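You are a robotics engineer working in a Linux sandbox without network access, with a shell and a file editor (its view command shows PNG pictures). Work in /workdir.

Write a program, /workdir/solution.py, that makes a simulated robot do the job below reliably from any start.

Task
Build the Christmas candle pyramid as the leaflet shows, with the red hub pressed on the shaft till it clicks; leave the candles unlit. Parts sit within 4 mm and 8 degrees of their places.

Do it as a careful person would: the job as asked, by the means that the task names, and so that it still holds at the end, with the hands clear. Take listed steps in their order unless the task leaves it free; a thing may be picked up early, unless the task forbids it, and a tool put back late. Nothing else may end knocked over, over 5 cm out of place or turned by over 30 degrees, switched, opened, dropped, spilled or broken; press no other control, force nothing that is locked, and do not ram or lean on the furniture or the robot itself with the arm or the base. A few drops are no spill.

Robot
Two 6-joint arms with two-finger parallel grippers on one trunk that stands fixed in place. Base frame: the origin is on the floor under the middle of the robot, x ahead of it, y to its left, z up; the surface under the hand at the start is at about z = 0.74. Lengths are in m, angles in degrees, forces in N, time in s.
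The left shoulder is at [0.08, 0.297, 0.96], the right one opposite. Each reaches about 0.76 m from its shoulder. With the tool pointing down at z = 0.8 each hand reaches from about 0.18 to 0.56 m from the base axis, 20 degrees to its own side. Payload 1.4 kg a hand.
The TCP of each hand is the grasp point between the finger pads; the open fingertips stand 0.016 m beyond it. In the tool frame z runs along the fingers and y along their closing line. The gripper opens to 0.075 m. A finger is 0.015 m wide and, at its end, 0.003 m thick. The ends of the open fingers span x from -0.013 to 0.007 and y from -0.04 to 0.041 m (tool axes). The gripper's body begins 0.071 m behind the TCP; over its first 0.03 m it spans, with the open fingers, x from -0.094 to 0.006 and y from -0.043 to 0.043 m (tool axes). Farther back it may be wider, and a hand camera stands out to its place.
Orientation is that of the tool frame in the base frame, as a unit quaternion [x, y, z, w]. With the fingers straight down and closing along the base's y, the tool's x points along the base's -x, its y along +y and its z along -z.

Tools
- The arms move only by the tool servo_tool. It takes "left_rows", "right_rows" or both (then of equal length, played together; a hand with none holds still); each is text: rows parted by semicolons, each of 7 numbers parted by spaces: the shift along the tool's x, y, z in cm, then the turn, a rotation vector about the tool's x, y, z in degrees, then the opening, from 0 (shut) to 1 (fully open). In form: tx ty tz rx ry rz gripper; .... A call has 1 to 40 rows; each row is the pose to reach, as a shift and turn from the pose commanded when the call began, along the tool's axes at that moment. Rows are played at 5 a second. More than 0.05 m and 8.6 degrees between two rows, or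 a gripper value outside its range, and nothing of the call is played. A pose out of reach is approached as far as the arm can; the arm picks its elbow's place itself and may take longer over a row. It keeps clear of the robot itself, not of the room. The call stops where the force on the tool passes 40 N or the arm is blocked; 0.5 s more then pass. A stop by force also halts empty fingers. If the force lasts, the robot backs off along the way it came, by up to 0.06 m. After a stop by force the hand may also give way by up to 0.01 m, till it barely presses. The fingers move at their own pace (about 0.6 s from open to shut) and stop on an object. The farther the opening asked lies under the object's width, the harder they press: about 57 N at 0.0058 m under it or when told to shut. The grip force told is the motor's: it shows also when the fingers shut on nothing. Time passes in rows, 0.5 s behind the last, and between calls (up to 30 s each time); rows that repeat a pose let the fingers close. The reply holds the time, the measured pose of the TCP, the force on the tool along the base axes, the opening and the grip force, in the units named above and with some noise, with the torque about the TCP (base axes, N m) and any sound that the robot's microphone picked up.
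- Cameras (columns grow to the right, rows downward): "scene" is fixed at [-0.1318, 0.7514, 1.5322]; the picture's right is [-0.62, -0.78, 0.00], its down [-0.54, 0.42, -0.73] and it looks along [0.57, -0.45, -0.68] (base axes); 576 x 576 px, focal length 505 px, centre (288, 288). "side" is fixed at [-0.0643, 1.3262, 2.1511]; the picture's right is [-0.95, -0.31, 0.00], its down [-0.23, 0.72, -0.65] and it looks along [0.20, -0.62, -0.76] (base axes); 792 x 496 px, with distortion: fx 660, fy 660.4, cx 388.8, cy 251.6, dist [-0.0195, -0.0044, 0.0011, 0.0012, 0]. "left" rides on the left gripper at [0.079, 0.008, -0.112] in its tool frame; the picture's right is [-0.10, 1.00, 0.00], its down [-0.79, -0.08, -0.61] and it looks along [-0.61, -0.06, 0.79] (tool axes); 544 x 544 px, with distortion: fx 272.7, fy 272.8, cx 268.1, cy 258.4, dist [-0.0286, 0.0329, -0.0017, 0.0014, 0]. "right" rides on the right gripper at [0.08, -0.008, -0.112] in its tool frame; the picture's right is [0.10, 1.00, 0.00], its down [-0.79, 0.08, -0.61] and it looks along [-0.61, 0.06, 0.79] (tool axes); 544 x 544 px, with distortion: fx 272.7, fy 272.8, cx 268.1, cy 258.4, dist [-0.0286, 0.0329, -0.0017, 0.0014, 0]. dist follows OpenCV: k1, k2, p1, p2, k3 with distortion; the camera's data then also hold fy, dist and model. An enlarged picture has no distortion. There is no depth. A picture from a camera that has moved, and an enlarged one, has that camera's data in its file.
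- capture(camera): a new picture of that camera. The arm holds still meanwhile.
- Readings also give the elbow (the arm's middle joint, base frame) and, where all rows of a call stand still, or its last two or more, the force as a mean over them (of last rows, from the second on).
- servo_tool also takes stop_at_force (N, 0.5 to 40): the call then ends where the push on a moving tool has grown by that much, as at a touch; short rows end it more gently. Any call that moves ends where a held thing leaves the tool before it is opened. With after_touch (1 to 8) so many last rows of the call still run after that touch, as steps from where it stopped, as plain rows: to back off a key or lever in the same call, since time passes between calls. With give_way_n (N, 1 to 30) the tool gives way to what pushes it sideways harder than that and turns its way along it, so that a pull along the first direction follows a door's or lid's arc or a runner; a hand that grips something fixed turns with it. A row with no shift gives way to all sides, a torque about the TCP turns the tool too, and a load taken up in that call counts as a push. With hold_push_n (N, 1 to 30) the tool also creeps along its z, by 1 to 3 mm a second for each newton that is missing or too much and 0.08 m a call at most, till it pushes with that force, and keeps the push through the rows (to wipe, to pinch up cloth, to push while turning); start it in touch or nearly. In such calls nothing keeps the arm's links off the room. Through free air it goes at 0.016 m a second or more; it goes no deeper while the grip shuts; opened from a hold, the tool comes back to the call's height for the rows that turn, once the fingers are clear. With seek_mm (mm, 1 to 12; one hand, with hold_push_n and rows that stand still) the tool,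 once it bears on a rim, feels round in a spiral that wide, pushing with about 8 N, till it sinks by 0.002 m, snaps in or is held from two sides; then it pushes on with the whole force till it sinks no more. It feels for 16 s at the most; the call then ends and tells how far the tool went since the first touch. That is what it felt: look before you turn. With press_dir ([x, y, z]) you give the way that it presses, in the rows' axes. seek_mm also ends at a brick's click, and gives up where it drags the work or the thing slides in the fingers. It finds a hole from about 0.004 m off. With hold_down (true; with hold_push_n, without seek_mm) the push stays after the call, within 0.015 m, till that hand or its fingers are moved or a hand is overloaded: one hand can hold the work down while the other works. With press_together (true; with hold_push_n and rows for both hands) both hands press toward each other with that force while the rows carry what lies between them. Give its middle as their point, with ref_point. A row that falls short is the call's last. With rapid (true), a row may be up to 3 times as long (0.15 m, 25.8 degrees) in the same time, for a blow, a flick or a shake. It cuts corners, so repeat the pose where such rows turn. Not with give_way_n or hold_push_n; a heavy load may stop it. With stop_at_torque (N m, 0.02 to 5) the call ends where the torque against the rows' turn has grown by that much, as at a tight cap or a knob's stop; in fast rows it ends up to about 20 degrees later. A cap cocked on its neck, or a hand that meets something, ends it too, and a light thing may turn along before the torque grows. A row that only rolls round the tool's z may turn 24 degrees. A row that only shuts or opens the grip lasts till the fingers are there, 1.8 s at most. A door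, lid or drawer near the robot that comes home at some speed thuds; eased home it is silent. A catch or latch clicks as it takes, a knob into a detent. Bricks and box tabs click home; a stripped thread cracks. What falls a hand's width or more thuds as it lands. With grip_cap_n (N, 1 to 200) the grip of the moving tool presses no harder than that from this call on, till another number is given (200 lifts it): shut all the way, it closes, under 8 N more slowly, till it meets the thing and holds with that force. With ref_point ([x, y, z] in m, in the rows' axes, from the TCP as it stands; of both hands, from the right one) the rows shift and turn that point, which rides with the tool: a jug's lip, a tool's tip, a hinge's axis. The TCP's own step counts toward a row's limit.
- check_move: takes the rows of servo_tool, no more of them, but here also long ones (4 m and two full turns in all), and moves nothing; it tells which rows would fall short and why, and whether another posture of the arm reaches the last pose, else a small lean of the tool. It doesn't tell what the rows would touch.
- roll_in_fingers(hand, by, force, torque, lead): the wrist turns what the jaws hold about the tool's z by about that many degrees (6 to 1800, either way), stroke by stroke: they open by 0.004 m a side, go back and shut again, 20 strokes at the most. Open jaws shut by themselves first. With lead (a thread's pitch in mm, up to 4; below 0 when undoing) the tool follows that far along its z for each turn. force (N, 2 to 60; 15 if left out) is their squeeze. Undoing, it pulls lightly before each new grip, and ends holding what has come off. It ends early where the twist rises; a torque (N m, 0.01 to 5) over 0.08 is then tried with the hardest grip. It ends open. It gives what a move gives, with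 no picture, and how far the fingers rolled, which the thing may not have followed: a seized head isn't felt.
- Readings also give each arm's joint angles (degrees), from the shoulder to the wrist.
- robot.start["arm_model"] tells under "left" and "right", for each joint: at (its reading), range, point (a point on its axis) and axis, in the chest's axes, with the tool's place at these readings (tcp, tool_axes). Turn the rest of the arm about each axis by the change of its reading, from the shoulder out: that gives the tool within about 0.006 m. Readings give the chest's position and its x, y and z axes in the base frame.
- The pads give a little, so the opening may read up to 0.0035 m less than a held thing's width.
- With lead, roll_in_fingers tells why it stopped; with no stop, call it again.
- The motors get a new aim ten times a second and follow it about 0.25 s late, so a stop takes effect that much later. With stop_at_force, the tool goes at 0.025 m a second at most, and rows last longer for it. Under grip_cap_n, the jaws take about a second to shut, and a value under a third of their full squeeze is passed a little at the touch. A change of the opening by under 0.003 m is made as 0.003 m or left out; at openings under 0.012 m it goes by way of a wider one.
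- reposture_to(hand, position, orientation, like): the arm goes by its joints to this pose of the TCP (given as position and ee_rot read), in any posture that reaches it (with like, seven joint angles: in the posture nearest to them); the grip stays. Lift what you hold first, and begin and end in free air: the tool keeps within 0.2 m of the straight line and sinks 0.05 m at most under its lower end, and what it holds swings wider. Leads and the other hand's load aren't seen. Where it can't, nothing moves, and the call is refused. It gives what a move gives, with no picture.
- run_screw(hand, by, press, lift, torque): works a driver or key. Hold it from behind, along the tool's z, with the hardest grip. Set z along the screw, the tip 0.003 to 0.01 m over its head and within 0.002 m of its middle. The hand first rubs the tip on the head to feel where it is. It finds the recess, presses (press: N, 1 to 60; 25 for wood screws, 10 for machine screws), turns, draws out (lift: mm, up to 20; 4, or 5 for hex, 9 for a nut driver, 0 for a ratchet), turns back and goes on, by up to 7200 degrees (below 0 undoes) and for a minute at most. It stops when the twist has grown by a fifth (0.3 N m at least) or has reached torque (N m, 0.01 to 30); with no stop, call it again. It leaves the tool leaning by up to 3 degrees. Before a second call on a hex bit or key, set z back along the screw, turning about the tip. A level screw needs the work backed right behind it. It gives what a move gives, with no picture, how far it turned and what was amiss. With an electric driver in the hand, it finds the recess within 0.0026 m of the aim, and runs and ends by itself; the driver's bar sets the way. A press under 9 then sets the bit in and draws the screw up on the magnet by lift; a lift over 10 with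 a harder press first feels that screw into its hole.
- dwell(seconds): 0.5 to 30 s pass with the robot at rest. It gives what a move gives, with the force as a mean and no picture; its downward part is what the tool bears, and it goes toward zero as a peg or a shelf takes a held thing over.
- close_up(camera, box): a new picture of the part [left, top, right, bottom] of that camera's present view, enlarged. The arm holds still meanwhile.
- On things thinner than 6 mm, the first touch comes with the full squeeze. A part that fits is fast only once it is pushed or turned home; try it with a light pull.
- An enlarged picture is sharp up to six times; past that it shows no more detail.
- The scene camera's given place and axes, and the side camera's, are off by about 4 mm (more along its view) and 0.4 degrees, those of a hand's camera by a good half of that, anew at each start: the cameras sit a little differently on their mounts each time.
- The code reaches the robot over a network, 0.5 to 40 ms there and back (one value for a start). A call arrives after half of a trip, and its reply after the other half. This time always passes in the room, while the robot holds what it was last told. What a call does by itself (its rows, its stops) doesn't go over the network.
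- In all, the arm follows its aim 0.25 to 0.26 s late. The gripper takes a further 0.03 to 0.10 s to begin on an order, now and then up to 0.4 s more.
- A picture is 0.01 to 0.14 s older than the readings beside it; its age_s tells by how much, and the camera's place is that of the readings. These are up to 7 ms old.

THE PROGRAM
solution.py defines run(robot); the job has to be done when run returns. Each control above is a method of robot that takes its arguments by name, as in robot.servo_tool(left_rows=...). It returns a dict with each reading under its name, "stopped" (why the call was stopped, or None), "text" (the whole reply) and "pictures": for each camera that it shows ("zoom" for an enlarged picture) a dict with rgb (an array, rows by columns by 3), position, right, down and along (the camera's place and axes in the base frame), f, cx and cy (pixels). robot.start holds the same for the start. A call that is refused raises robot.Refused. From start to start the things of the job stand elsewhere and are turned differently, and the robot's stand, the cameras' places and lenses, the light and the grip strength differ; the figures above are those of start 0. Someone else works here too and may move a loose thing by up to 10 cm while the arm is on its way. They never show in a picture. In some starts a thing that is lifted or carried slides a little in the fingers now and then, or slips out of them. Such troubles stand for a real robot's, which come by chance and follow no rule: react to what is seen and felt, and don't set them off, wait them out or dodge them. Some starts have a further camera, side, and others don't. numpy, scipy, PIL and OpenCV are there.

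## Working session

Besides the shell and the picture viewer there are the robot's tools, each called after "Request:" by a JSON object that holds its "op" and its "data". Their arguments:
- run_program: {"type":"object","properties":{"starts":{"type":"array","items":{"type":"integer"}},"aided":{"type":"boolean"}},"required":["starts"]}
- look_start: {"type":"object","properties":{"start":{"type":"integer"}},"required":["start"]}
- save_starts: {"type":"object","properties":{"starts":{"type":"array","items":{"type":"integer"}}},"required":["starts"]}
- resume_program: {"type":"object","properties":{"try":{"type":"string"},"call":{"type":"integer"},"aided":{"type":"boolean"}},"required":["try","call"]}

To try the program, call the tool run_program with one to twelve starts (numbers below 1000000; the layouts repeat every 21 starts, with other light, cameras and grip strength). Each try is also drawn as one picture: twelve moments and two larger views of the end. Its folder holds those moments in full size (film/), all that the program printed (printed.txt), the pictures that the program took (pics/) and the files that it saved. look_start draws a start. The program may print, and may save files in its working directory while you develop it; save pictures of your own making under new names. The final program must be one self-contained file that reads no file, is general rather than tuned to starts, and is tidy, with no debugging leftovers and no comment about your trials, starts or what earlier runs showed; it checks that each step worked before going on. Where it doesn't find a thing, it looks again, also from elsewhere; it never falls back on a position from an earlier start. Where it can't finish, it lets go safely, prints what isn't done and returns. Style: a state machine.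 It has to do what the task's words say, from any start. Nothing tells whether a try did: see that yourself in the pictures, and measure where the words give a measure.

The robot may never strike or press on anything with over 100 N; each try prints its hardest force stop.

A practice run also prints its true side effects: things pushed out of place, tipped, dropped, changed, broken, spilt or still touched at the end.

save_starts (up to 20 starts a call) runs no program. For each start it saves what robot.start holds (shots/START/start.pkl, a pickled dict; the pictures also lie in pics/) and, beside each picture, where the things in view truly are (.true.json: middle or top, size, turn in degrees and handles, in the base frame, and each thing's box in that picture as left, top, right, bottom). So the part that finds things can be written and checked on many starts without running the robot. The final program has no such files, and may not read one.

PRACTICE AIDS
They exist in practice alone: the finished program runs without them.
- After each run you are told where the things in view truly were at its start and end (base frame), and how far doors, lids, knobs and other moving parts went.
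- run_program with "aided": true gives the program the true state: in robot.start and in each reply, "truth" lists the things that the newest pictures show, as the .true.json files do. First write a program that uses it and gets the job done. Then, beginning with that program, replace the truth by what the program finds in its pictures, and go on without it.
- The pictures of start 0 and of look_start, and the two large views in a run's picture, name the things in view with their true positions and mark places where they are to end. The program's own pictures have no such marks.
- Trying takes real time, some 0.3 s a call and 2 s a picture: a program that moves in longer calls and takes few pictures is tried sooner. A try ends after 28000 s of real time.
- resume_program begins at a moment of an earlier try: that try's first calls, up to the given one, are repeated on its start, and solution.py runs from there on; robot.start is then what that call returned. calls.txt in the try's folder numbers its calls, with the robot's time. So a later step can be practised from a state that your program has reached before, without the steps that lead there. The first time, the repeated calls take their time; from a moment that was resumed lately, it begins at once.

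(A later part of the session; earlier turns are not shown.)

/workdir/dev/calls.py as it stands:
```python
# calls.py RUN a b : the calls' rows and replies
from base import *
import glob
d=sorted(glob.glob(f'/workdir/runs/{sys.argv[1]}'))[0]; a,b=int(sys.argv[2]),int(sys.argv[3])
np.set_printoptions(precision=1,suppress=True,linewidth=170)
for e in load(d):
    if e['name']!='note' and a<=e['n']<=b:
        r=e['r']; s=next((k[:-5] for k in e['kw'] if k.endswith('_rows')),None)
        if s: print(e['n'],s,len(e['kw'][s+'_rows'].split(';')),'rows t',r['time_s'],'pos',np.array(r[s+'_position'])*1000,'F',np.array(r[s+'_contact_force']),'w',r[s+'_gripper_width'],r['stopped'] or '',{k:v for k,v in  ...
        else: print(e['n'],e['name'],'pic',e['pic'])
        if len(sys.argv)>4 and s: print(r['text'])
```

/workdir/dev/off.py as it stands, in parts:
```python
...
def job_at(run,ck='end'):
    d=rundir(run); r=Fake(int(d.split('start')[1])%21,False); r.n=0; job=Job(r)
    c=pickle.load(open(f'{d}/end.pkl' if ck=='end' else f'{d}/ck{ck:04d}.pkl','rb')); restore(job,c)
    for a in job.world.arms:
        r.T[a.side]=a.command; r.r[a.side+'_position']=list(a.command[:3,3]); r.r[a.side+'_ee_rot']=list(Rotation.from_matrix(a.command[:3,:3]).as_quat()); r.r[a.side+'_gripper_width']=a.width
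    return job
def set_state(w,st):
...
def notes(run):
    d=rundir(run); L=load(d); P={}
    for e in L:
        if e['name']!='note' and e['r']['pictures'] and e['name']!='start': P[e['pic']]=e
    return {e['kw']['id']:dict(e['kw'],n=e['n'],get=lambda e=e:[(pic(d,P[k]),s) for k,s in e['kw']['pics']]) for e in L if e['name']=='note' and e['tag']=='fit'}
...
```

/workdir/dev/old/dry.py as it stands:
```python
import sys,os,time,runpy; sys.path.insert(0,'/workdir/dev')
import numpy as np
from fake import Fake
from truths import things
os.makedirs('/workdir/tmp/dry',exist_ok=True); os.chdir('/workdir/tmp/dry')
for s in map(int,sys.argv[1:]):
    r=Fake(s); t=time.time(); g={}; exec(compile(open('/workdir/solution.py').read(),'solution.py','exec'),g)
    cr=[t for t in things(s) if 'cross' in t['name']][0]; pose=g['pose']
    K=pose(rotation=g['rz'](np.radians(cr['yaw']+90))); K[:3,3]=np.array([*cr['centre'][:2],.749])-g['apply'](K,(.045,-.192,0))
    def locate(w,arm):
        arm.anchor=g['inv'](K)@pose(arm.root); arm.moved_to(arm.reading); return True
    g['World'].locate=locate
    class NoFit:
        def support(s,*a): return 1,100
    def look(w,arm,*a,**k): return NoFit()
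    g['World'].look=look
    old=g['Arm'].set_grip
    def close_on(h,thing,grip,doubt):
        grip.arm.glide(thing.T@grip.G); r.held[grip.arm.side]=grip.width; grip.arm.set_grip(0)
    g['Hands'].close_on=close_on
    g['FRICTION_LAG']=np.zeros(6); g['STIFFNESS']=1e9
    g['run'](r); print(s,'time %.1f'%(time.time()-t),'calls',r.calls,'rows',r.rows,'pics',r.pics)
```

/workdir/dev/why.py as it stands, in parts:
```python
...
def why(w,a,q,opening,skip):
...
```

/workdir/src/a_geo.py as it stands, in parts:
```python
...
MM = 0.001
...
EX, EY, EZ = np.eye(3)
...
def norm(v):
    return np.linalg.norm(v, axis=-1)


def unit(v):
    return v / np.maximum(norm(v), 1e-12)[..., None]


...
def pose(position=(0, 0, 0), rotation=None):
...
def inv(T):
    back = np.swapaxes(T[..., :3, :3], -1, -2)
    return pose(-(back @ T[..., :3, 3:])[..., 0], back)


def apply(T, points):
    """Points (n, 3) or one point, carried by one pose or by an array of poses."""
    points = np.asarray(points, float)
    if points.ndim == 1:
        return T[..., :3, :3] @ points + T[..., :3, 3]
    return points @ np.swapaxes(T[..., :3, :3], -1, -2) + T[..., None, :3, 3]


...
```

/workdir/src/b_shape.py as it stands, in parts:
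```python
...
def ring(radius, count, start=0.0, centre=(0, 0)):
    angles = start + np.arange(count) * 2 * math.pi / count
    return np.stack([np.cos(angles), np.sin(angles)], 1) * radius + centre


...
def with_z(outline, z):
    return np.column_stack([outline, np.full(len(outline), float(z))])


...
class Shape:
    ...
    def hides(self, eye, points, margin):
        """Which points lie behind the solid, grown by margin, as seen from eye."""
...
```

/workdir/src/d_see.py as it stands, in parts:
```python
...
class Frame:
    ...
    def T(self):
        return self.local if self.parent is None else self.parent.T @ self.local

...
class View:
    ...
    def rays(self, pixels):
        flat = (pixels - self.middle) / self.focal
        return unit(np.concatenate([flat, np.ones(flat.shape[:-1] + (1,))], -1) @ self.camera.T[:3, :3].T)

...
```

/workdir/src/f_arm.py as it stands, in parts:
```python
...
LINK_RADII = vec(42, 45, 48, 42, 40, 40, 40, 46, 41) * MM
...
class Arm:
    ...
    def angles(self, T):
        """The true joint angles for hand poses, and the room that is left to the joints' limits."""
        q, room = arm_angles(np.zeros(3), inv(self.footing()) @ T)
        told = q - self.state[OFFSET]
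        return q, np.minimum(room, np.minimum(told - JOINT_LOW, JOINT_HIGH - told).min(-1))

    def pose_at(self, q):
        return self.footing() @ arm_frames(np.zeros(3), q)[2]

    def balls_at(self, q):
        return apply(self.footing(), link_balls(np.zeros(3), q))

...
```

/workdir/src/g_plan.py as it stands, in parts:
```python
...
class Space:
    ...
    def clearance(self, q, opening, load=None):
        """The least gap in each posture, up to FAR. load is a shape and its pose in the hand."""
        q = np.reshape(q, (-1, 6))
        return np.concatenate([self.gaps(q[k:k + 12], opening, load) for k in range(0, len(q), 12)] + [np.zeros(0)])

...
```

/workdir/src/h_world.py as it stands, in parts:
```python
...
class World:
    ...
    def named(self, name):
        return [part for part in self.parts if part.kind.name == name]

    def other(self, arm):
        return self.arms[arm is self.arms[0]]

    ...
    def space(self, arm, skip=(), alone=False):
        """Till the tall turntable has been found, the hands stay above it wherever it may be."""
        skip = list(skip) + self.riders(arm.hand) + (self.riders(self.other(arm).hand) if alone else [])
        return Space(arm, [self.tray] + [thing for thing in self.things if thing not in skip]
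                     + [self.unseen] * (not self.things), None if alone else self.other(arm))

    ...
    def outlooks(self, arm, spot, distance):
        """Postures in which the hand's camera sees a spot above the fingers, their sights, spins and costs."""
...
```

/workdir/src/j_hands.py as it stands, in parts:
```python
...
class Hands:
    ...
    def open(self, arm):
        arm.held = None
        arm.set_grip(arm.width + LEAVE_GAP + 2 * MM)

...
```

```bash
cd /workdir/dev; export OMP_NUM_THREADS=1 OPENBLAS_NUM_THREADS=1; rm -f ../tmp/a.png; cat lm.py | cut -c1-200; python3 lm.py 420 3 035_start71:189.0 035_start71:189.1 035_start71:190.1 035_start71:191.1 035_start71:192.0 035_start71:192.1; ls ../tmp/a.png; for s in 76 83; do awk '/^== /{n=$4} /^!! trouble Lost/{print n; for(i=NR-12;i<NR;i++) print L[i]} {L[NR]=$0}' ../runs/035_start$s/dev.txt | grep -E "^[0-9]|paddle|look|at \[" | cut -c1-130 | head -24; done
```

```text
# lm.py SIZE COLS run:look[.view] ... -> tmp/a.png
import sys,cv2,glob,numpy as np
size=int(sys.argv[1]); cols=int(sys.argv[2]); ims=[]
for arg in sys.argv[3:]:
    if ':' in arg: r,a=arg.split(':'); run='/workdir/runs/'+r
    else: a=arg
    if a[0]=='p':
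        ims.append(cv2.imread(glob.glob(f'{run}/pics/{int(a[1:]):03d}_*.png')[0])); continue
    k,*w=a.split('.'); im=cv2.imread(f'{run}/look{int(k):03d}.jpg'); n=im.shape[1]//im.shape[0]
    for i in (map(int,w) if w else range(n)):
        t=im[:,i*im.shape[0]:(i+1)*im.shape[0]].copy(); cv2.putText(t,f'{run.split("start")[1]}:{k}.{i}',(4,20),0,.7,(0,255,255),2); ims.append(t)
ims=[cv2.resize(i,(size,size),interpolation=cv2.INTER_AREA) for i in ims]; ims+=[ims[0]*0]*(-len(ims)%cols)
cv2.imwrite('/workdir/tmp/a.png',np.vstack([np.hstack(ims[k:k+cols]) for k in range(0,len(ims),cols)]))
../tmp/a.png
724
   at [  0.36  -0.29 -12.73] [ 0.57 -0.39  0.19] short [ 0.55 -0.29  0.24] [-0.59  0.65  2.59]
     look 172 tray 0.88/86 | l   0.1  -0.1  -0.3   0.0  -0.1  -0.1 m1
       paddle    0.41/139  -0.2  -0.0  -0.1   0.1   0.2  -0.2 | sd   0.5   0.2   1.1   0.8   0.5   0.4
     look 173 WIDE tray 0.88/86 | l   0.1  -0.1  -0.2   0.0  -0.1  -0.1 m1
       paddle    0.41/140  -0.2   0.1  -2.1   2.3   0.8  -1.3 | sd   1.0   0.3   2.0   1.3   0.7   0.6
737
   at [ 0.83  0.28 -6.07] [ 0.45 -0.25  0.22] short [ 1.33 -1.45 -1.66] [0.3 0.4 2.3]
     look 179 tray 0.93/76 | l   0.1  -0.0   0.0   0.0  -0.2  -0.1 m1
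       paddle    0.39/121  -0.2  -0.1   0.1   0.2   0.0  -0.2 | sd   0.5   0.2   1.1   0.7   0.5   0.4
     look 180 WIDE tray 0.94/77 | l   0.0   0.1  -0.2  -0.0  -0.2  -0.1 m1
       paddle    0.39/127 -12.5  -0.5   8.4  -0.2   3.4  -1.0 | sd   1.5   0.3   2.7   1.3   0.8   0.7
1032
   at [0.2  0.13 0.92] [0.09 0.07 0.13] short [ 0.04  0.16 -2.07] [-5.8   1.41 -2.55]
     look 252 tray 1.00/48 | l   0.2  -0.0  -0.3   0.0   0.0  -0.0 m0
       paddle    0.70/10    0.0   0.0   0.0   0.0  -0.0  -0.0 | sd   0.9   0.5   1.3   0.8   0.7   0.8
     look 253 WIDE tray 1.00/33 | l   0.0   0.0  -0.1   0.0  -0.0  -0.0 m0
       paddle    0.79/19    0.8   0.8   0.8   3.1  -1.3   1.3 | sd   4.5   3.3   6.7   3.3   3.5   4.2
1113
   at [-0.22 -0.93  1.64] [ 0.27  0.61 -0.03] short [-0.81  0.33 -0.44] [-0.52  1.59 -0.8 ]
     look 258 tray 0.98/49 | l   0.2  -0.1   0.4   0.0  -0.1  -0.0 m0
       paddle    0.56/14    0.4   0.0   0.3   0.2  -0.2   0.1 | sd   0.9   0.5   1.4   0.9   0.6   0.8
     look 259 WIDE tray 0.98/48 | l   0.3  -0.0   0.3   0.0  -0.1  -0.0 m0
       paddle    0.69/18    2.0   0.6   1.8   0.8  -0.9   1.1 | sd   4.6   3.3   7.0   4.2   4.0   4.2
1134
   at [-0.05  0.12  1.36] [0.2  1.03 3.61] short [-2.06 -0.02 -1.52] [ 4.79 -0.32  1.75]
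     look 264 tray 1.00/41 | l   0.1  -0.3   0.5   0.0  -0.0  -0.1 m0
       paddle    0.70/10    0.1   0.0   0.2   0.0  -0.2   0.1 | sd   1.0   0.5   1.5   0.9   0.7   0.9
     look 265 WIDE tray 0.97/39 | l   0.3  -0.0   0.4   0.0  -0.1  -0.0 m0
       paddle    0.70/10    0.1   0.4   0.3  -0.4  -0.3   0.7 | sd   4.7   3.5   7.1   4.8   4.3   4.6
1154
   at [ 0.5  -0.48  2.3 ] [-0.21 -0.19  1.14] short [ 0.76  0.68 -0.03] [2.   0.03 0.12]
     look 270 tray 1.00/38 | l   0.3  -0.1   0.8   0.0  -0.1  -0.1 m1
       paddle    0.70/10    0.1   0.0   0.1   0.0  -0.1   0.0 | sd   0.9   0.5   1.4   0.9   0.7   0.9
     look 271 WIDE tray 0.97/38 | l   0.5  -0.0   0.7   0.0  -0.1  -0.0 m1
       paddle    0.72/19    1.1   0.8   1.6   1.7  -2.0   1.3 | sd   4.6   3.3   6.9   3.9   3.8   4.2
```

View /workdir/tmp/a.png

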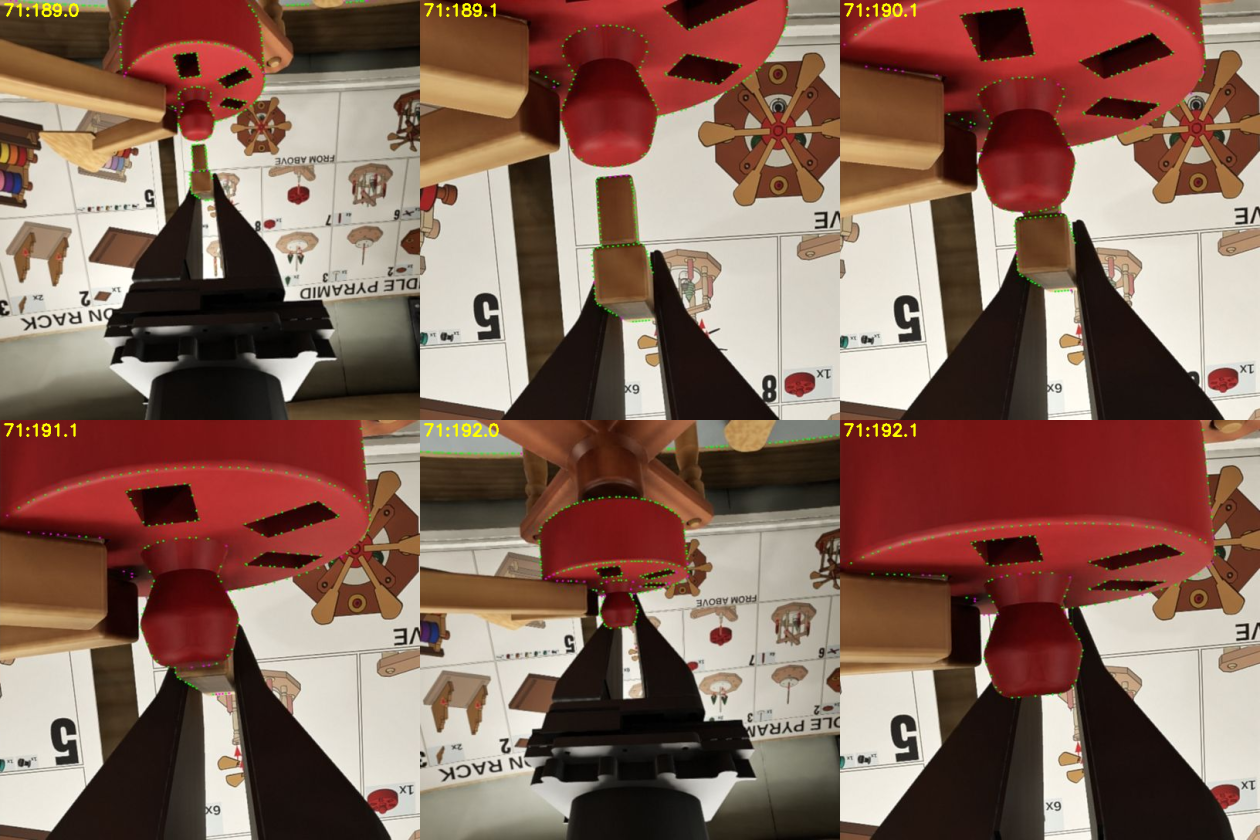

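```bash
cd /workdir/dev; export OMP_NUM_THREADS=1 OPENBLAS_NUM_THREADS=1; rm -f ../tmp/a.png; for r in 034 035; do cat ../runs/${r}_*/dev.txt | awk '/^   route/{rt=$2} /^   eyes/{c[rt" "$2]++} END{for(k in c) print k,c[k]}' | sort | tr '\n' ';'; echo; done; awk '/^== /{n=$4} n>=700 && n<=737' ../runs/035_start76/dev.txt | grep -v -E "hover|turntable|base " | cut -c1-170 | head -50; python3 lm.py 420 3 035_start76:172; ls ../tmp/a.png
```

```text
candle 1 1;candle 2 49;cross 2 12;hub 2 10;paddle 1 11;paddle 2 60;pillar 2 48;snowman 2 12;tree 2 34;turntable 2 12;
candle 2 48;cross 2 12;hub 2 12;paddle 1 18;paddle 2 66;pillar 2 48;snowman 2 13;tree 2 24;turntable 2 12;
== verify call 712 cpu 105
== choose call 712 cpu 105
== plan call 712 cpu 105
   route paddle 5.0 [('left', 90, array([34., -7., 18.]))] turn 0 1.5s
== take call 712 cpu 106
     look 167 tray 0.84/432 | l  -0.0  -0.9  -0.5  -0.5   0.1   0.2 m12
       paddle    0.83/266  -0.9   0.2   0.3   0.3  -0.5  -0.4 | sd   0.6   1.1   0.9   0.4   0.6   0.2
     look 168 tray 0.82/343 | l  -0.5  -0.6  -0.7  -0.2   0.2   0.0 m4
       paddle    0.77/253  -0.2   0.0   0.1  -0.0  -0.0  -0.0 | sd   0.6   0.8   0.6   0.3   0.4   0.2
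   grasp miss [-0.96 -1.35 -1.01] [-0.14 -0.59  0.8 ]
   width 10.0 10.3
   lifted [ 0.2  -0.32 -1.8 ]
     look 169 tray 0.88/487 | l   0.2  -0.7  -0.1  -0.2  -0.0   0.1 m4
       paddle    0.82/158   0.4   1.9  -0.5   0.0   0.0   0.3 | sd   0.5   0.2   1.1   0.9   0.5   0.5
   twin [ 2.98 -0.82]
== plan call 724 cpu 107
   route paddle 6.6 [] turn 0 0.0s
== put call 724 cpu 107
   put left lean 89 [  8.37 -25.73 177.34] 6.6
   eyes 1 [array([ 0.72, -0.6 , -0.35])] 0.12666953524862276
     look 170 tray 0.91/93 | l   1.7   0.7  -0.0  -0.0  -0.3   0.1 m12
       paddle    0.51/161  -0.4  -0.3   0.8   0.2  -0.1  -0.4 | sd   0.6   0.2   1.3   1.0   0.5   0.5
       hub       0.92/407  -0.0  -0.1   0.5   0.1  -0.2   0.0 | sd   0.7   0.8   0.4   0.7   0.7   1.8
     look 171 WIDE tray 0.90/93 | l   1.7   0.5   0.5   0.1  -0.3   0.1 m10
       paddle    0.55/161  -2.2  -0.9   4.3   1.6  -1.5  -0.9 | sd   0.8   0.3   1.8   1.2   0.7   0.6
       hub       0.94/408  -0.0   0.0   0.9   0.2  -0.1   0.0 | sd   2.1   2.2   0.8   2.0   2.0   1.9
   twin [-0.97 -3.22]
   at [  0.36  -0.29 -12.73] [ 0.57 -0.39  0.19] short [ 0.55 -0.29  0.24] [-0.59  0.65  2.59]
     look 172 tray 0.88/86 | l   0.1  -0.1  -0.3   0.0  -0.1  -0.1 m1
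       paddle    0.41/139  -0.2  -0.0  -0.1   0.1   0.2  -0.2 | sd   0.5   0.2   1.1   0.8   0.5   0.4
       hub       0.89/387  -0.0  -0.0   0.1  -0.1  -0.1   0.1 | sd   0.7   0.8   0.3   0.5   0.5   1.6
     look 173 WIDE tray 0.88/86 | l   0.1  -0.1  -0.2   0.0  -0.1  -0.1 m1
       paddle    0.41/140  -0.2   0.1  -2.1   2.3   0.8  -1.3 | sd   1.0   0.3   2.0   1.3   0.7   0.6
       hub       0.89/386   0.0  -0.0   0.1  -0.2  -0.1   0.0 | sd   2.2   2.2   0.8   1.3   2.0   1.8
!! trouble Lost('the paddle is not where it was') 
== recover call 730 cpu 108
     look 174 tray 0.79/264 | l   0.4   0.1  -0.1   0.1  -0.1  -0.0 m3 | r   0.1  -0.2   0.3   0.0   0.1  -0.0 m1
   regain 0.76 [-0.83  0.72 -0.19  0.03  0.66 -0.45]
== plan call 737 cpu 110
   route paddle 6.5 [] turn 0 0.0s
== put call 737 cpu 110
   put left lean 90 [  8.91 -25.81 178.27] 6.5
   eyes 1 [array([ 0.71, -0.61, -0.35])] 0.12768382118663169
     look 175 tray 0.86/90 | l   0.5   0.5  -0.2   0.0  -0.1   0.0 m4
       paddle    0.46/155  -1.0   0.0   1.8   0.2  -0.0  -0.1 | sd   0.6   0.2   1.4   1.1   0.6   0.5
       hub       0.93/407  -0.0  -0.0   0.2   0.0  -0.1  -0.0 | sd   0.9   1.0   0.4   0.8   0.8   1.8
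     look 176 WIDE tray 0.86/90 | l   0.5   0.5  -0.1   0.0  -0.1   0.0 m4
       paddle    0.58/156  -2.3  -0.5   4.7   0.6  -1.0  -0.3 | sd   0.8   0.3   1.9   1.3   0.7   0.6
       hub       0.93/408  -0.0  -0.0   0.3   0.1  -0.0  -0.0 | sd   2.2   2.2   0.8   2.1   2.1   1.8
   twin [-0.47 -2.22]
../tmp/a.png
```

View /workdir/tmp/a.png

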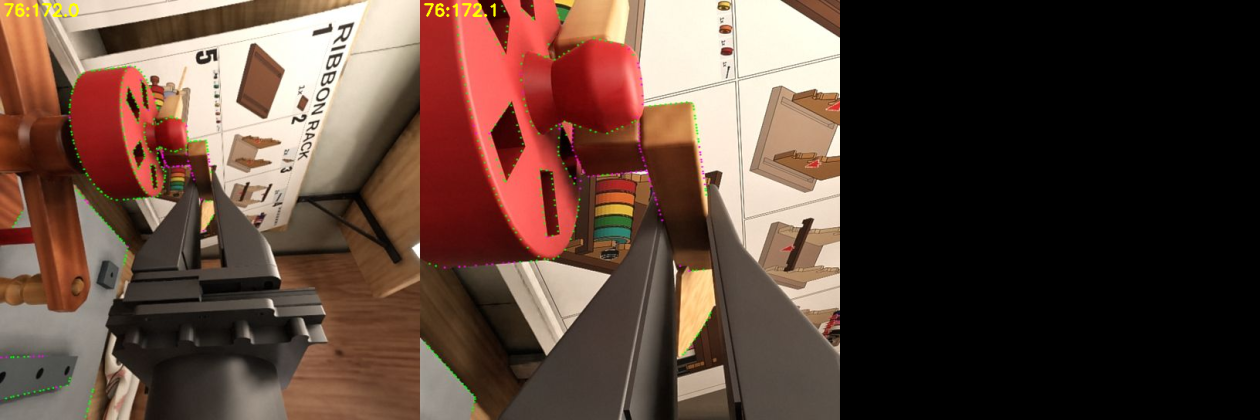

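```bash
cd /workdir/dev; export OMP_NUM_THREADS=1 OPENBLAS_NUM_THREADS=1; cat > t5.py <<'E'
from off import *
import re,time
for d in sorted(glob.glob('/workdir/runs/035*')):
    run=os.path.basename(d); L=open(d+'/dev.txt').read().split('\n'); ids=[int(L[k+1].split()[1]) for k,l in enumerate(L) if l.startswith('   eyes 1')]
    if not ids: continue
    job=job_at(run); w=job.world; N=notes(run); last=-99
    for i in ids:
        if i-last<15: continue
        last=i; set_state(w,N[i]['after'])
        for a,st in zip(w.arms,N[i]['after']['arms']): a.state=st['state']; a.reading=st['read']
        worker=next(a for a in w.arms if a.held); thing=worker.held; arm=w.other(worker)
        seat=min(job.steps[-1].seats,key=lambda s:norm(s.T[:3,3]-thing.T[:3,3])); mouth=seat.T[:3,3]+EZ*seat.depth
        points=mouth+np.vstack([with_z(ring(12*MM,4),z*MM) for z in (2,20)]); spot=points.mean(0)
        q,sight,spins,cost=w.outlooks(arm,spot,.27); across=np.abs(sight@unit(spot-worker.camera.T[:3,3]))
        order=np.argsort(0.6*cost+2*across**2+np.abs(sight[:,2]+.6)+.05*np.abs(spins))
        c=w.space(arm).clearance(q[order],arm.width)
        solids=[s for s in w.things+worker.solids() if s is not thing]; balls=worker.balls_at(worker.q)
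        def hid(p):
            eye=apply(arm.pose_at(p),arm.camera.local[:3,3]); rays=eye+(points-eye)*np.linspace(0,1,20)[:,None,None]
            h=(norm(rays[...,None,:]-balls)<LINK_RADII).any((0,2))
            for s in solids: b=inv(s.T); h|=s.shape.hides(apply(b,eye),apply(b,points),.5*MM)
            return h.mean()
        ok=np.flatnonzero(c>16*MM); H=np.array([hid(q[order[k]]) for k in ok])
        print(run,i,worker.side,'n',len(q),'free',len(ok),'in400',(ok<400).sum(),[(int((H<=h).sum()),int(ok[H<=h][:1].sum()),round(float(across[order[ok[H<=h][:1]]].sum()),2)) for h in (.13,.25,.38,.5)])
E
python3 t5.py
```

```text
035_start71 189 left n 309 free 175 in400 175 [(0, 0, 0.0), (28, 1, 0.23), (88, 1, 0.23), (169, 1, 0.23)]
035_start71 207 left n 311 free 180 in400 180 [(0, 0, 0.0), (29, 1, 0.18), (92, 1, 0.18), (174, 1, 0.18)]
035_start71 228 left n 312 free 166 in400 166 [(0, 0, 0.0), (27, 3, 0.18), (81, 3, 0.18), (159, 3, 0.18)]
035_start71 248 left n 313 free 166 in400 166 [(0, 0, 0.0), (27, 3, 0.16), (80, 3, 0.16), (158, 3, 0.16)]
035_start71 269 left n 312 free 175 in400 175 [(0, 0, 0.0), (28, 1, 0.24), (88, 1, 0.24), (170, 1, 0.24)]
035_start73 199 left n 335 free 203 in400 203 [(0, 0, 0.0), (41, 1, 0.27), (107, 1, 0.27), (196, 1, 0.27)]
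035_start76 170 left n 288 free 139 in400 139 [(0, 0, 0.0), (1, 204, 0.43), (3, 128, 0.43), (15, 111, 0.25)]
035_start83 232 left n 222 free 165 in400 165 [(0, 0, 0.0), (20, 0, 0.21), (70, 0, 0.21), (155, 0, 0.21)]
035_start83 255 left n 225 free 165 in400 165 [(2, 7, 0.46), (31, 0, 0.19), (75, 0, 0.19), (156, 0, 0.19)]
```

```bash
cd /workdir; awk '/^== /{n=$4} n>=910 && n<=1060' runs/035_start63/dev.txt | grep -v -E "hover|turntable  |base   " | cut -c1-190 | grep -v -E "^     look.*\| [lr] [^|]*$" | head -120
```

```text
== verify call 916 cpu 159
== choose call 916 cpu 159
== plan call 916 cpu 159
   route paddle 1.6 [('left', 90, array([36., -1., 18.])), ('right', 75, array([ 2.,  0., 15.])), ('left', 30, array([36.,  0., 19.]))] turn 0 18.1s
== take call 916 cpu 165
       paddle    0.79/250  -1.6  -0.0  -2.0  -0.4  -0.1   0.1 | sd   0.9   0.6   1.0   0.8   0.4   0.3
!! trouble Stopped('stopped in row 4 (left hand): the force on the tool passed its limit at 40 N (the readings are from after the stop); the commanded pose is now the measured one') 
== recover call 921 cpu 165
   settle left [ 1.17 -0.37 -1.25 -0.24  0.11 -0.34] [-0.2  0.2 -0.1  0.   0.   0. ] 0.7000000000000455 None
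   settle right [ 0.  -0.1 -0.1  0.   0.   0. ] [0. 0. 0. 0. 0. 0.] 0.7000000000000455 None
== survey call 927 cpu 165
   confirm base 0.82/1054 [ 0.19 -0.41  0.05  0.05 -0.05 -0.03]
   confirm paddle 0.88/278 [ 0.72  0.29  1.2   0.72 -0.4  -0.16]
   confirm candle 0.96/89 [ 0.32  0.45 -0.21 -0.01 -0.01 -0.01]
   confirm candle 0.90/62 [ 0.76  1.07 -0.77  0.    0.01 -0.01]
   confirm candle 0.87/101 [ 0.14  0.55  0.35 -0.01  0.    0.02]
   confirm candle 0.85/149 [ 0.33 -0.08 -0.09  0.    0.01 -0.03]
   confirm pillar 0.68/120 [ 0.84 -0.19  0.65 -0.    0.01 -0.03]
   confirm pillar 0.67/235 [ 0.29  0.46  0.23 -0.01  0.01 -0.02]
   confirm pillar 0.79/265 [ 0.88 -0.53  0.61  0.03 -0.    0.  ]
   confirm pillar 0.80/114 [ 1.17 -0.77 -0.39  0.    0.01 -0.03]
   confirm cross 0.82/596 [ 0.84 -0.73 -0.01  0.02  0.03 -0.09]
   rotor 0.81 [-0.0, -0.4]
   confirm turntable 0.80/491 [-0.02  0.18 -0.15 -0.04 -0.04 -2.16]
   confirm tree 0.57/183 [ 0.1   0.01  0.39  0.    0.   -0.06]
   confirm tree 0.78/216 [-0.18 -0.21  0.41  0.    0.01 -0.22]
   confirm hub 0.86/186 [-0.7   0.39  0.03 -0.   -0.01  1.16]
   confirm snowman 0.54/284 [-0.18  0.23  0.3  -0.    0.01  0.13]
       snowman   0.61/216  -0.0  -0.0   0.0   0.1   0.5  -2.1 | sd   0.6   0.8   0.4   0.7   0.8   9.1
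       turntable 0.77/150  -0.2  -0.4  -0.1  -0.2  -0.2   0.1 | sd   0.6   0.5   0.4   0.3   0.2   1.5
       snowman   0.64/204  -0.0  -0.0  -0.0   0.1   0.7   0.9 | sd   1.2   2.1   0.7   0.8   1.0   8.0
       turntable 0.77/147  -0.3  -0.5  -0.1  -0.1  -0.2   0.2 | sd   0.8   0.7   0.5   0.3   0.3   3.7
   facing 7.0 2.4 yaw -111
   examined snowman True [ 0.25  0.55 -0.15  0.68 -0.23 13.08]
   confirm paddle 0.83/222 [-1.42  0.52  1.53 -1.27  0.82 -1.85]
   confirm paddle 0.92/282 [ 1.56  0.28 -0.12 -1.56  0.9   0.06]
   confirm paddle 0.75/134 [-0.28  0.85  0.47 -0.1   1.27 -0.08]
   confirm paddle 0.85/108 [ 1.19  2.34  0.05 -0.82  0.94 -1.16]
   confirm paddle 0.90/315 [ 2.63 -0.12 -1.14 -0.54  0.2  -0.45]
== choose call 968 cpu 171
== plan call 968 cpu 171
   route snowman 0.0 [] turn 0 1.2s
!! trouble NoWay('no grip brings the snowman to its place') 
== recover call 968 cpu 172
== survey call 969 cpu 172
   confirm base 0.82/971 [ 1.29  1.17 -0.38  0.04  0.01  0.33]
   confirm snowman 0.49/261 [ 1.55  1.42 -0.06  0.01  0.   -0.26]
   confirm paddle 0.75/301 [ 0.58 -0.3  -0.09 -0.18  0.41  0.44]
   confirm candle 0.91/92 [ 0.28  0.12 -0.83 -0.01 -0.01 -0.02]
   confirm candle 0.87/67 [ 1.1   0.89 -0.52 -0.    0.01 -0.04]
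   confirm candle 0.90/88 [ 0.1   0.73 -0.09  0.01 -0.   -0.04]
   confirm candle 0.80/142 [ 0.41  0.28  0.68  0.    0.01 -0.05]
   confirm pillar 0.72/142 [ 0.92 -0.07  0.29 -0.03  0.02 -0.12]
   confirm pillar 0.74/246 [ 0.32  0.61  1.13 -0.01  0.03 -0.03]
   confirm pillar 0.75/239 [ 1.01 -0.54 -0.09  0.02  0.01  0.  ]
   confirm pillar 0.72/115 [ 1.98 -0.52 -0.6   0.01  0.   -0.  ]
   confirm cross 0.80/712 [ 1.67 -0.11 -0.25 -0.02  0.04  0.09]
   rotor 0.77 [-0.5, 0.7]
   confirm turntable 0.75/442 [ 0.26  0.4  -0.08  0.   -0.02  4.68]
   confirm tree 0.40/129 [ 0.16 -0.32 -0.2   0.    0.   -0.09]
       tree      0.66/172   0.1   0.4  -0.4   0.4  -0.4  -3.2 | sd   1.2   0.8   1.4   0.7   0.9   6.2
       turntable 0.56/231  -0.1  -0.2  -0.1   0.1   0.0  -0.4 | sd   0.3   0.7   1.0   0.6   0.3   2.4
   examined tree True [-0.24  0.28  0.36 -0.02  0.18 -0.  ]
   confirm tree 0.71/218 [-0.42 -0.64  0.53 -0.    0.01 -0.21]
   confirm hub 0.81/234 [-0.96  0.48  0.3  -0.02 -0.01  0.78]
   confirm paddle 0.83/226 [-1.7  -0.4   0.64 -2.19 -0.5  -2.14]
   confirm paddle 0.94/225 [-0.16  0.07 -0.23 -0.33  0.39  0.25]
   confirm paddle 0.81/172 [-0.61 -0.38  0.11 -0.8   0.46  0.29]
   confirm paddle 0.84/178 [-2.2   0.22  1.14 -0.33  1.04  0.42]
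   confirm paddle 0.90/293 [ 0.03 -1.11 -0.85 -1.1   0.25 -0.84]
   confirm snowman 0.51/248 [ 0.11 -0.42  0.18 -0.06 -0.01 -3.92]
   confirm snowman 0.51/248 [ 0.11 -0.42  0.18 -0.06 -0.01 -3.92]
   confirm snowman 0.51/248 [ 0.11 -0.42  0.18 -0.06 -0.01 -3.92]
   confirm snowman 0.51/248 [ 0.11 -0.42  0.18 -0.06 -0.01 -3.92]
== survey call 1010 cpu 238
   confirm base 0.85/1141 [-0.27 -0.18 -0.32  0.03  0.   -0.04]
   confirm paddle 0.78/301 [ 0.1   0.12  0.93  0.29  0.17 -0.26]
   confirm candle 0.96/72 [-0.05  0.27 -0.02 -0.01 -0.    0.  ]
   confirm candle 0.92/48 [ 0.33  0.8  -0.13  0.    0.    0.01]
   confirm candle 0.85/119 [ 0.41  0.43 -0.88  0.   -0.   -0.03]
   confirm candle 0.78/142 [ 0.53 -0.38 -0.34 -0.    0.01 -0.03]
   confirm pillar 0.68/152 [ 1.19 -0.23 -0.06 -0.01  0.01 -0.06]
   confirm pillar 0.72/281 [ 0.29  0.22  0.39 -0.01  0.02 -0.03]
   confirm pillar 0.77/262 [ 1.1  -0.7   0.61  0.03  0.02  0.01]
   confirm pillar 0.77/79 [ 0.54 -0.87  0.51  0.01 -0.    0.01]
   confirm cross 0.83/492 [ 1.55 -0.54 -0.47  0.01  0.03 -0.02]
   rotor 0.80 [0.3, 0.2]
   confirm turntable 0.69/457 [-0.39  0.22  0.33 -0.03 -0.03 -1.88]
   confirm tree 0.40/63 [-0.2  -0.07  0.14 -0.    0.    0.04]
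       tree      0.68/170  -0.0   0.0  -0.1   0.1  -0.1  -3.1 | sd   1.2   0.7   1.4   0.6   0.8   7.3
       turntable 0.54/233  -0.3  -0.2  -0.1   0.1  -0.0  -0.3 | sd   0.3   0.6   1.0   0.6   0.3   2.1
   examined tree True [-0.2   0.29  0.5  -0.11  0.12  0.  ]
   confirm tree 0.73/201 [-0.28 -0.28  0.75 -0.01  0.    0.2 ]
   confirm hub 0.83/128 [-0.32  0.75  0.45 -0.01 -0.01  0.98]
   confirm paddle 0.73/80 [-1.11 -0.24  0.61 -1.65 -1.55 -1.16]
   confirm paddle 0.87/301 [ 0.11  0.26 -0.2  -0.52  0.33  0.3 ]
   confirm paddle 0.76/22 [-0.79 -0.5  -0.3  -2.25  0.25  0.35]
   confirm paddle 0.85/105 [-2.99  0.81  1.68 -1.04  2.75  0.21]
   confirm paddle 0.87/257 [ 0.34  0.36 -0.29 -0.54 -0.17 -0.14]
   confirm snowman 0.51/270 [-0.18  0.14  0.77  0.   -0.   -0.09]
   confirm snowman 0.51/270 [-0.18  0.14  0.77  0.   -0.   -0.09]
   confirm snowman 0.51/270 [-0.18  0.14  0.77  0.   -0.   -0.09]
   confirm snowman 0.51/270 [-0.18  0.14  0.77  0.   -0.   -0.09]
== choose call 1051 cpu 303
== plan call 1051 cpu 303
!! trouble NoWay('not in sight: snowman') 
== recover call 1051 cpu 303
== survey call 1052 cpu 303
   confirm base 0.88/1099 [-0.13  0.09 -0.1  -0.06  0.03  0.04]
   confirm paddle 0.78/239 [-0.36 -0.04 -0.92 -0.16 -0.79 -0.05]
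   confirm candle 0.77/60 [-0.58  0.17 -0.17 -0.01 -0.    0.06]
   confirm candle 0.83/6 [-0.13  0.39 -0.   -0.   -0.   -0.  ]
   confirm candle 0.94/80 [ 0.43  0.45 -0.18  0.    0.   -0.01]
   confirm candle 0.85/169 [ 0.27 -0.06  0.03 -0.    0.02 -0.09]
   confirm pillar 0.66/95 [ 0.8  -0.23  0.14 -0.02  0.01 -0.08]
   confirm pillar 0.81/293 [ 0.41  0.23  0.16 -0.01  0.04 -0.04]
   confirm pillar 0.78/284 [ 1.12 -0.57  0.22  0.02  0.03 -0.  ]
   confirm pillar 0.68/81 [ 0.82 -0.73 -0.1   0.03 -0.    0.03]
   confirm cross 0.78/517 [ 1.15 -0.28 -0.09 -0.    0.06  0.26]
   rotor 0.85 [0.8, -0.7]
```

```bash
cd /workdir/dev; export OMP_NUM_THREADS=1 OPENBLAS_NUM_THREADS=1; rm -f ../tmp/a.png; awk '/^== /{n=$4} n==916 || n>=1300' ../runs/035_start63/dev.txt | grep -v -E "confirm|rotor|turntable  |base   |tree|snowman" | cut -c1-170 | grep -A14 -E "== take" | head -90; python3 calls.py 035_start63 917 922 1 | cut -c1-400
```

```text
== take call 916 cpu 165
     look 211 tray 0.80/180 | l  -1.8  -1.7  -0.9  -0.4   0.1   0.0 m9
       paddle    0.79/250  -1.6  -0.0  -2.0  -0.4  -0.1   0.1 | sd   0.9   0.6   1.0   0.8   0.4   0.3
!! trouble Stopped('stopped in row 4 (left hand): the force on the tool passed its limit at 40 N (the readings are from after the stop); the commanded pose is now the mea
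== choose call 1308 cpu 613
== plan call 1308 cpu 613
   route paddle 1.6 [('left', 90, array([36., -1., 18.])), ('right', 75, array([ 2.,  0., 15.])), ('left', 30, array([36.,  0., 19.]))] turn 0 3.9s
== take call 1308 cpu 617
     look 333 tray 0.84/178 | l  -2.1  -1.7  -0.9  -0.3   0.1   0.1 m8
       paddle    0.79/241  -1.6   0.2  -1.7  -0.0   0.2   0.0 | sd   0.9   0.6   0.9   0.8   0.4   0.3
!! trouble Stopped('stopped in row 4 (left hand): the force on the tool passed its limit at 40 N (the readings are from after the stop); the commanded pose is now the mea
== recover call 1313 cpu 617
   settle left [ 0.81 -0.54 -1.7  -0.46 -0.14 -0.75] [-0.1  0.  -0.2  0.   0.   0. ] 0.7000000000000455 None
   settle right [-0.1  0.   0.   0.   0.   0. ] [0. 0. 0. 0. 0. 0.] 0.7000000000000455 None
== survey call 1319 cpu 617
     look 334 tray 0.69/738 | l  -0.1   1.2  -0.6   0.1   0.3   0.1 m3
     look 335 tray 0.70/758 | l   0.6   1.0  -0.5   0.1  -0.1  -0.1 m2
     look 336 tray 0.93/860 | l   0.6  -0.7   1.1  -0.2   0.3  -0.1 m12
     look 337 tray 0.91/762 | l  -2.2  -1.9  -1.1  -0.2   0.2  -0.0 m9
     look 338 tray 0.75/854 | l   0.3   0.3  -0.5   0.1  -0.0   0.1 m1
     look 339 tray 0.71/885 | l  -0.3  -0.8   0.5  -0.2   0.2  -0.1 m4
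     look 340 tray 0.81/712 | l  -0.7   0.4   2.1  -0.0  -0.0   0.1 m10
--
== take call 1380 cpu 638
     look 352 tray 0.84/185 | l  -2.1  -1.4  -0.2  -0.2   0.1   0.0 m8
       paddle    0.78/270  -1.0   0.2  -1.0   0.2   0.5   0.0 | sd   0.8   0.6   1.0   0.8   0.4   0.3
      hover [-1.21 -3.05 -3.77] droop [0. 0. 0.] warp [ 0.06 -0.25 -0.09]
      hover [-1.5  -2.4  -3.15] droop [-0.48 -1.22 -1.51] warp [ 0.06 -0.25 -0.09]
      hover [-1.35 -2.24 -3.4 ] droop [-1.08 -2.18 -2.5 ] warp [ 0.06 -0.25 -0.09]
     look 353 tray 0.74/133 | l  -1.4   0.2  -0.1  -0.1   0.0   0.1 m4
       paddle    0.74/243   0.2   0.0  -0.4   0.3  -0.2  -0.1 | sd   0.6   0.5   0.7   0.6   0.3   0.3
   grasp near [ 0.33 -3.96  0.46] [-0.07  2.1   4.1 ]
      hover [-0.4  -2.44 -3.32] droop [-1.62 -2.5  -2.5 ] warp [ 0.19 -0.22 -0.29]
      hover [-0.49 -2.28 -3.55] droop [-1.78 -2.5  -2.5 ] warp [ 0.19 -0.22 -0.29]
      hover [-0.54 -2.29 -3.57] droop [-1.98 -2.5  -2.5 ] warp [ 0.19 -0.22 -0.29]
     look 354 tray 0.77/133 | l  -0.5   0.3   0.0   0.0   0.0   0.1 m2
       paddle    0.72/239   0.1   0.1  -0.1   0.2  -0.1  -0.0 | sd   0.6   0.4   0.6   0.5   0.2   0.3
   grasp near [ 0.26 -3.89  0.58] [0.25 2.1  3.2 ]
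917 right 25 rows t 1016.1 pos [ 248.6 -278.2 1018.3] F [ 0.1 -0.8  1.2] w 0.0211  
time_s: 1016.1
left_position: [0.4493, 0.2709, 1.0893]
left_ee_rot: [0.794, 0.538, 0.045, 0.278]
left_contact_force: [-0.5, -0.7, -1.1]
left_wrist_torque: [0.03, 0.04, 0.02]
left_gripper_width: 0.02
left_grip_force: 0.0
left_joint angles: [0.5, 4.7, 0.0, 79.7, 71.7, 67.1, -106.3]
left_elbow: [0.1019, 0.2999, 1.2231]
right_position: [0.2486, -0.2782, 1.0183]
right_ee_rot: [0.02, 0.995, 0.001, 0.1]
right_contact_force: [0.1, -0.8, 1.2]
right_wrist_torque: [-0.02, -0.03, 0.02]
right_gripper_width: 0.0211
right_grip_force: 0.0
right_joint angles: [5.8, -18.1, 0.0, 110.0, 76.7, 91.2, 8.0]
right_elbow: [-0.0019, -0.3061, 1.211]
right joints allow a turn about the tool's z of: [120.0, -140.0]
chest position: [-0.0002, 0.0001, 0.9599]
chest axes: [[1.0, 0.0, 0.0], [0.0, 1.0, 0.0], [0.0, 0.0, 1.0]]
918 left 20 rows t 1020.7 pos [313.  586.6 795.3] F [ 1.4  1.7 -0.3] w 0.02  
time_s: 1020.7
left_position: [0.313, 0.5866, 0.7953]
left_ee_rot: [0.083, 0.916, 0.347, 0.182]
left_contact_force: [1.4, 1.7, -0.3]
left_wrist_torque: [-0.06, 0.03, -0.05]
left_gripper_width: 0.02
left_grip_force: 0.2
left_joint angles: [-37.2, 23.4, 0.0, 144.4, -32.1, 104.3, -53.4]
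left_elbow: [0.1591, 0.3749, 1.2021]
right_position: [0.2486, -0.2782, 1.0184]
right_ee_rot: [0.02, 0.995, 0.001, 0.1]
right_contact_force: [-0.2, 0.8, -0.5]
right_wrist_torque: [-0.04, 0.0, -0.04]
right_gripper_width: 0.0211
right_grip_force: 0.0
right_joint angles: [5.8, -18.1, 0.0, 110.0, 76.7, 91.2, 8.0]
right_elbow: [-0.0019, -0.3061, 1.211]
left joints allow a turn about the tool's z of: [60.0, -180.0]
chest position: [-0.0002, 0.0001, 0.9599]
chest axes: [[1.0, 0.0, 0.0], [0.0, 1.0, 0.0], [0.0, 0.0, 1.0]]
919 capture pic 545
920 close_up pic 546
921 left 4 rows t 1022.5 pos [321.5 601.7 783. ] F [1.8 0.3 0. ] w 0.02 stopped in row 4 (left hand): the force on the tool passed its limit at 40 N (the readings are from after the stop); the commanded pose is now the measured one 
time_s: 1022.5
left_position: [0.3215, 0.6017, 0.783]
left_ee_rot: [0.081, 0.914, 0.353, 0.185]
left_contact_force: [1.8, 0.3, 0.0]
left_wrist_torque: [-0.04, 0.06, 0.04]
left_gripper_width: 0.02
left_grip_force: 0.1
left_joint angles: [-38.4, 28.7, 0.0, 141.2, -35.4, 103.7, -54.3]
left_elbow: [0.1751, 0.391, 1.1919]
right_position: [0.2486, -0.2784, 1.0184]
right_ee_rot: [0.02, 0.995, 0.001, 0.1]
right_contact_force: [0.1, 1.2, 0.2]
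right_wrist_torque: [0.02, -0.02, 0.0]
right_gripper_width: 0.0211
right_grip_force: 0.1
right_joint angles: [5.8, -18.1, 0.0, 110.0, 76.7, 91.3, 8.0]
right_elbow: [-0.0019, -0.3061, 1.211]
left joints allow a turn about the tool's z of: [60.0, -180.0]
chest position: [-0.0002, 0.0001, 0.9599]
chest axes: [[1.0, 0.0, 0.0], [0.0, 1.0, 0.0], [0.0, 0.0, 1.0]]
stops so far: 1, the hardest at 40 N
stopped in row 4 (left hand): the force on the tool passed its limit at 40 N (the readings are from after the stop); the commanded pose is now the measured one
922 dwell pic 546
```

```bash
cd /workdir/dev; export OMP_NUM_THREADS=1 OPENBLAS_NUM_THREADS=1; rm -f ../tmp/a.png; python3 lm.py 480 3 035_start63:211 354.0; python3 - <<'E'
import cv2,numpy as np,glob
a=cv2.imread('/workdir/tmp/a.png'); 
ims=[cv2.resize(cv2.imread(f),(480,480),interpolation=cv2.INTER_AREA) if 'side' not in f else cv2.resize(cv2.imread(f)[:,100:596],(480,480)) for f in ['/workdir/start0/pics/000_scene.png','/workdir/start0/pics/000_side.png','/workdir/start0/pics/000_left.png']]
cv2.imwrite('/workdir/tmp/a.png',np.vstack([a,np.hstack(ims)]))
E
cat > t6.py <<'E'
from why import *
job=job_at('035_start63'); w=job.world; N=notes('035_start63')
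for i in (211,354):
    set_state(w,N[i]['after']); a=w.arms[0]; st=N[i]['after']['arms'][0]; a.state=st['state']; a.reading=st['read']
    t=[p for p in w.named('paddle') if not p.parent][0]
    print(t.T, a.hand.T)
    for dz in (0,.012,.023,.035) if i==211 else (0,):
        T=a.hand.T@pose((0,0,dz)); q=a.angles(T)[0]
        print(dz,why(w,a,q,.02,[]))
        for s,n in zip(a.solids(),'palm cam f f'.split()):
            p=apply(T@inv(a.hand.T)@s.T,s.shape.corners); print('   ',n,p[p[:,2].argmin()]*1000)
        print('   balls',np.round(a.balls_at(q)[-3:]*1000).tolist())
E
python3 t6.py
```

```text
[[ 1.   -0.05  0.06 -0.22]
 [-0.02  0.62  0.78  0.38]
 [-0.07 -0.78  0.62 -0.01]
 [ 0.    0.    0.    1.  ]] [[-0.93  0.07  0.36 -0.2 ]
 [ 0.28  0.78  0.56  0.36]
 [-0.24  0.62 -0.74  0.03]
 [ 0.    0.    0.    1.  ]]
0 {}
    palm [-235.56  295.39   52.73]
    cam [-323.73  325.09   86.77]
    f [-202.76  381.44   28.24]
    f [-204.37  363.77   14.08]
   balls [[-270.0, 222.0, 272.0], [-260.0, 230.0, 225.0], [-180.0, 290.0, 212.0]]
0.012 {'tray': 4.8}
    palm [-231.27  302.16   43.8 ]
    cam [-319.44  331.87   77.84]
    f [-198.48  388.21   19.31]
    f [-200.08  370.54    5.15]
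   balls [[-265.0, 229.0, 264.0], [-255.0, 236.0, 216.0], [-176.0, 297.0, 203.0]]
0.023 {'tray': -1.3, 'paddle': 2.7, 'room0': -1.5}
    palm [-227.34  308.37   35.61]
    cam [-315.51  338.07   69.65]
    f [-194.54  394.42   11.13]
    f [-196.15  376.75   -3.04]
   balls [[-260.0, 236.0, 256.0], [-251.0, 242.0, 208.0], [-173.0, 303.0, 195.0]]
0.035 {'tray': -1.5, 'paddle': 2.6, 'room0': 0.1, 'room1': -1.5}
    palm [-223.06  315.14   26.68]
    cam [-311.22  344.84   60.72]
    f [-190.26  401.19    2.2 ]
    f [-191.86  383.52  -11.97]
   balls [[-255.0, 243.0, 247.0], [-247.0, 248.0, 199.0], [-169.0, 310.0, 186.0]]
[[ 1.   -0.04  0.05 -0.22]
 [-0.02  0.64  0.77  0.38]
 [-0.06 -0.77  0.64 -0.01]
 [ 0.    0.    0.    1.  ]] [[-0.96  0.04  0.28 -0.19]
 [ 0.21  0.75  0.62  0.38]
 [-0.18  0.66 -0.73  0.02]
 [ 0.    0.    0.    1.  ]]
0 {'tray': 2.3, 'paddle': 0.5, 'room0': 2.5}
    palm [-217.51  310.86   35.5 ]
    cam [-305.91  332.16   74.8 ]
    f [-192.53  400.08   13.49]
    f [-193.47  383.11   -1.26]
   balls [[-243.0, 236.0, 254.0], [-233.0, 243.0, 206.0], [-152.0, 301.0, 191.0]]
```

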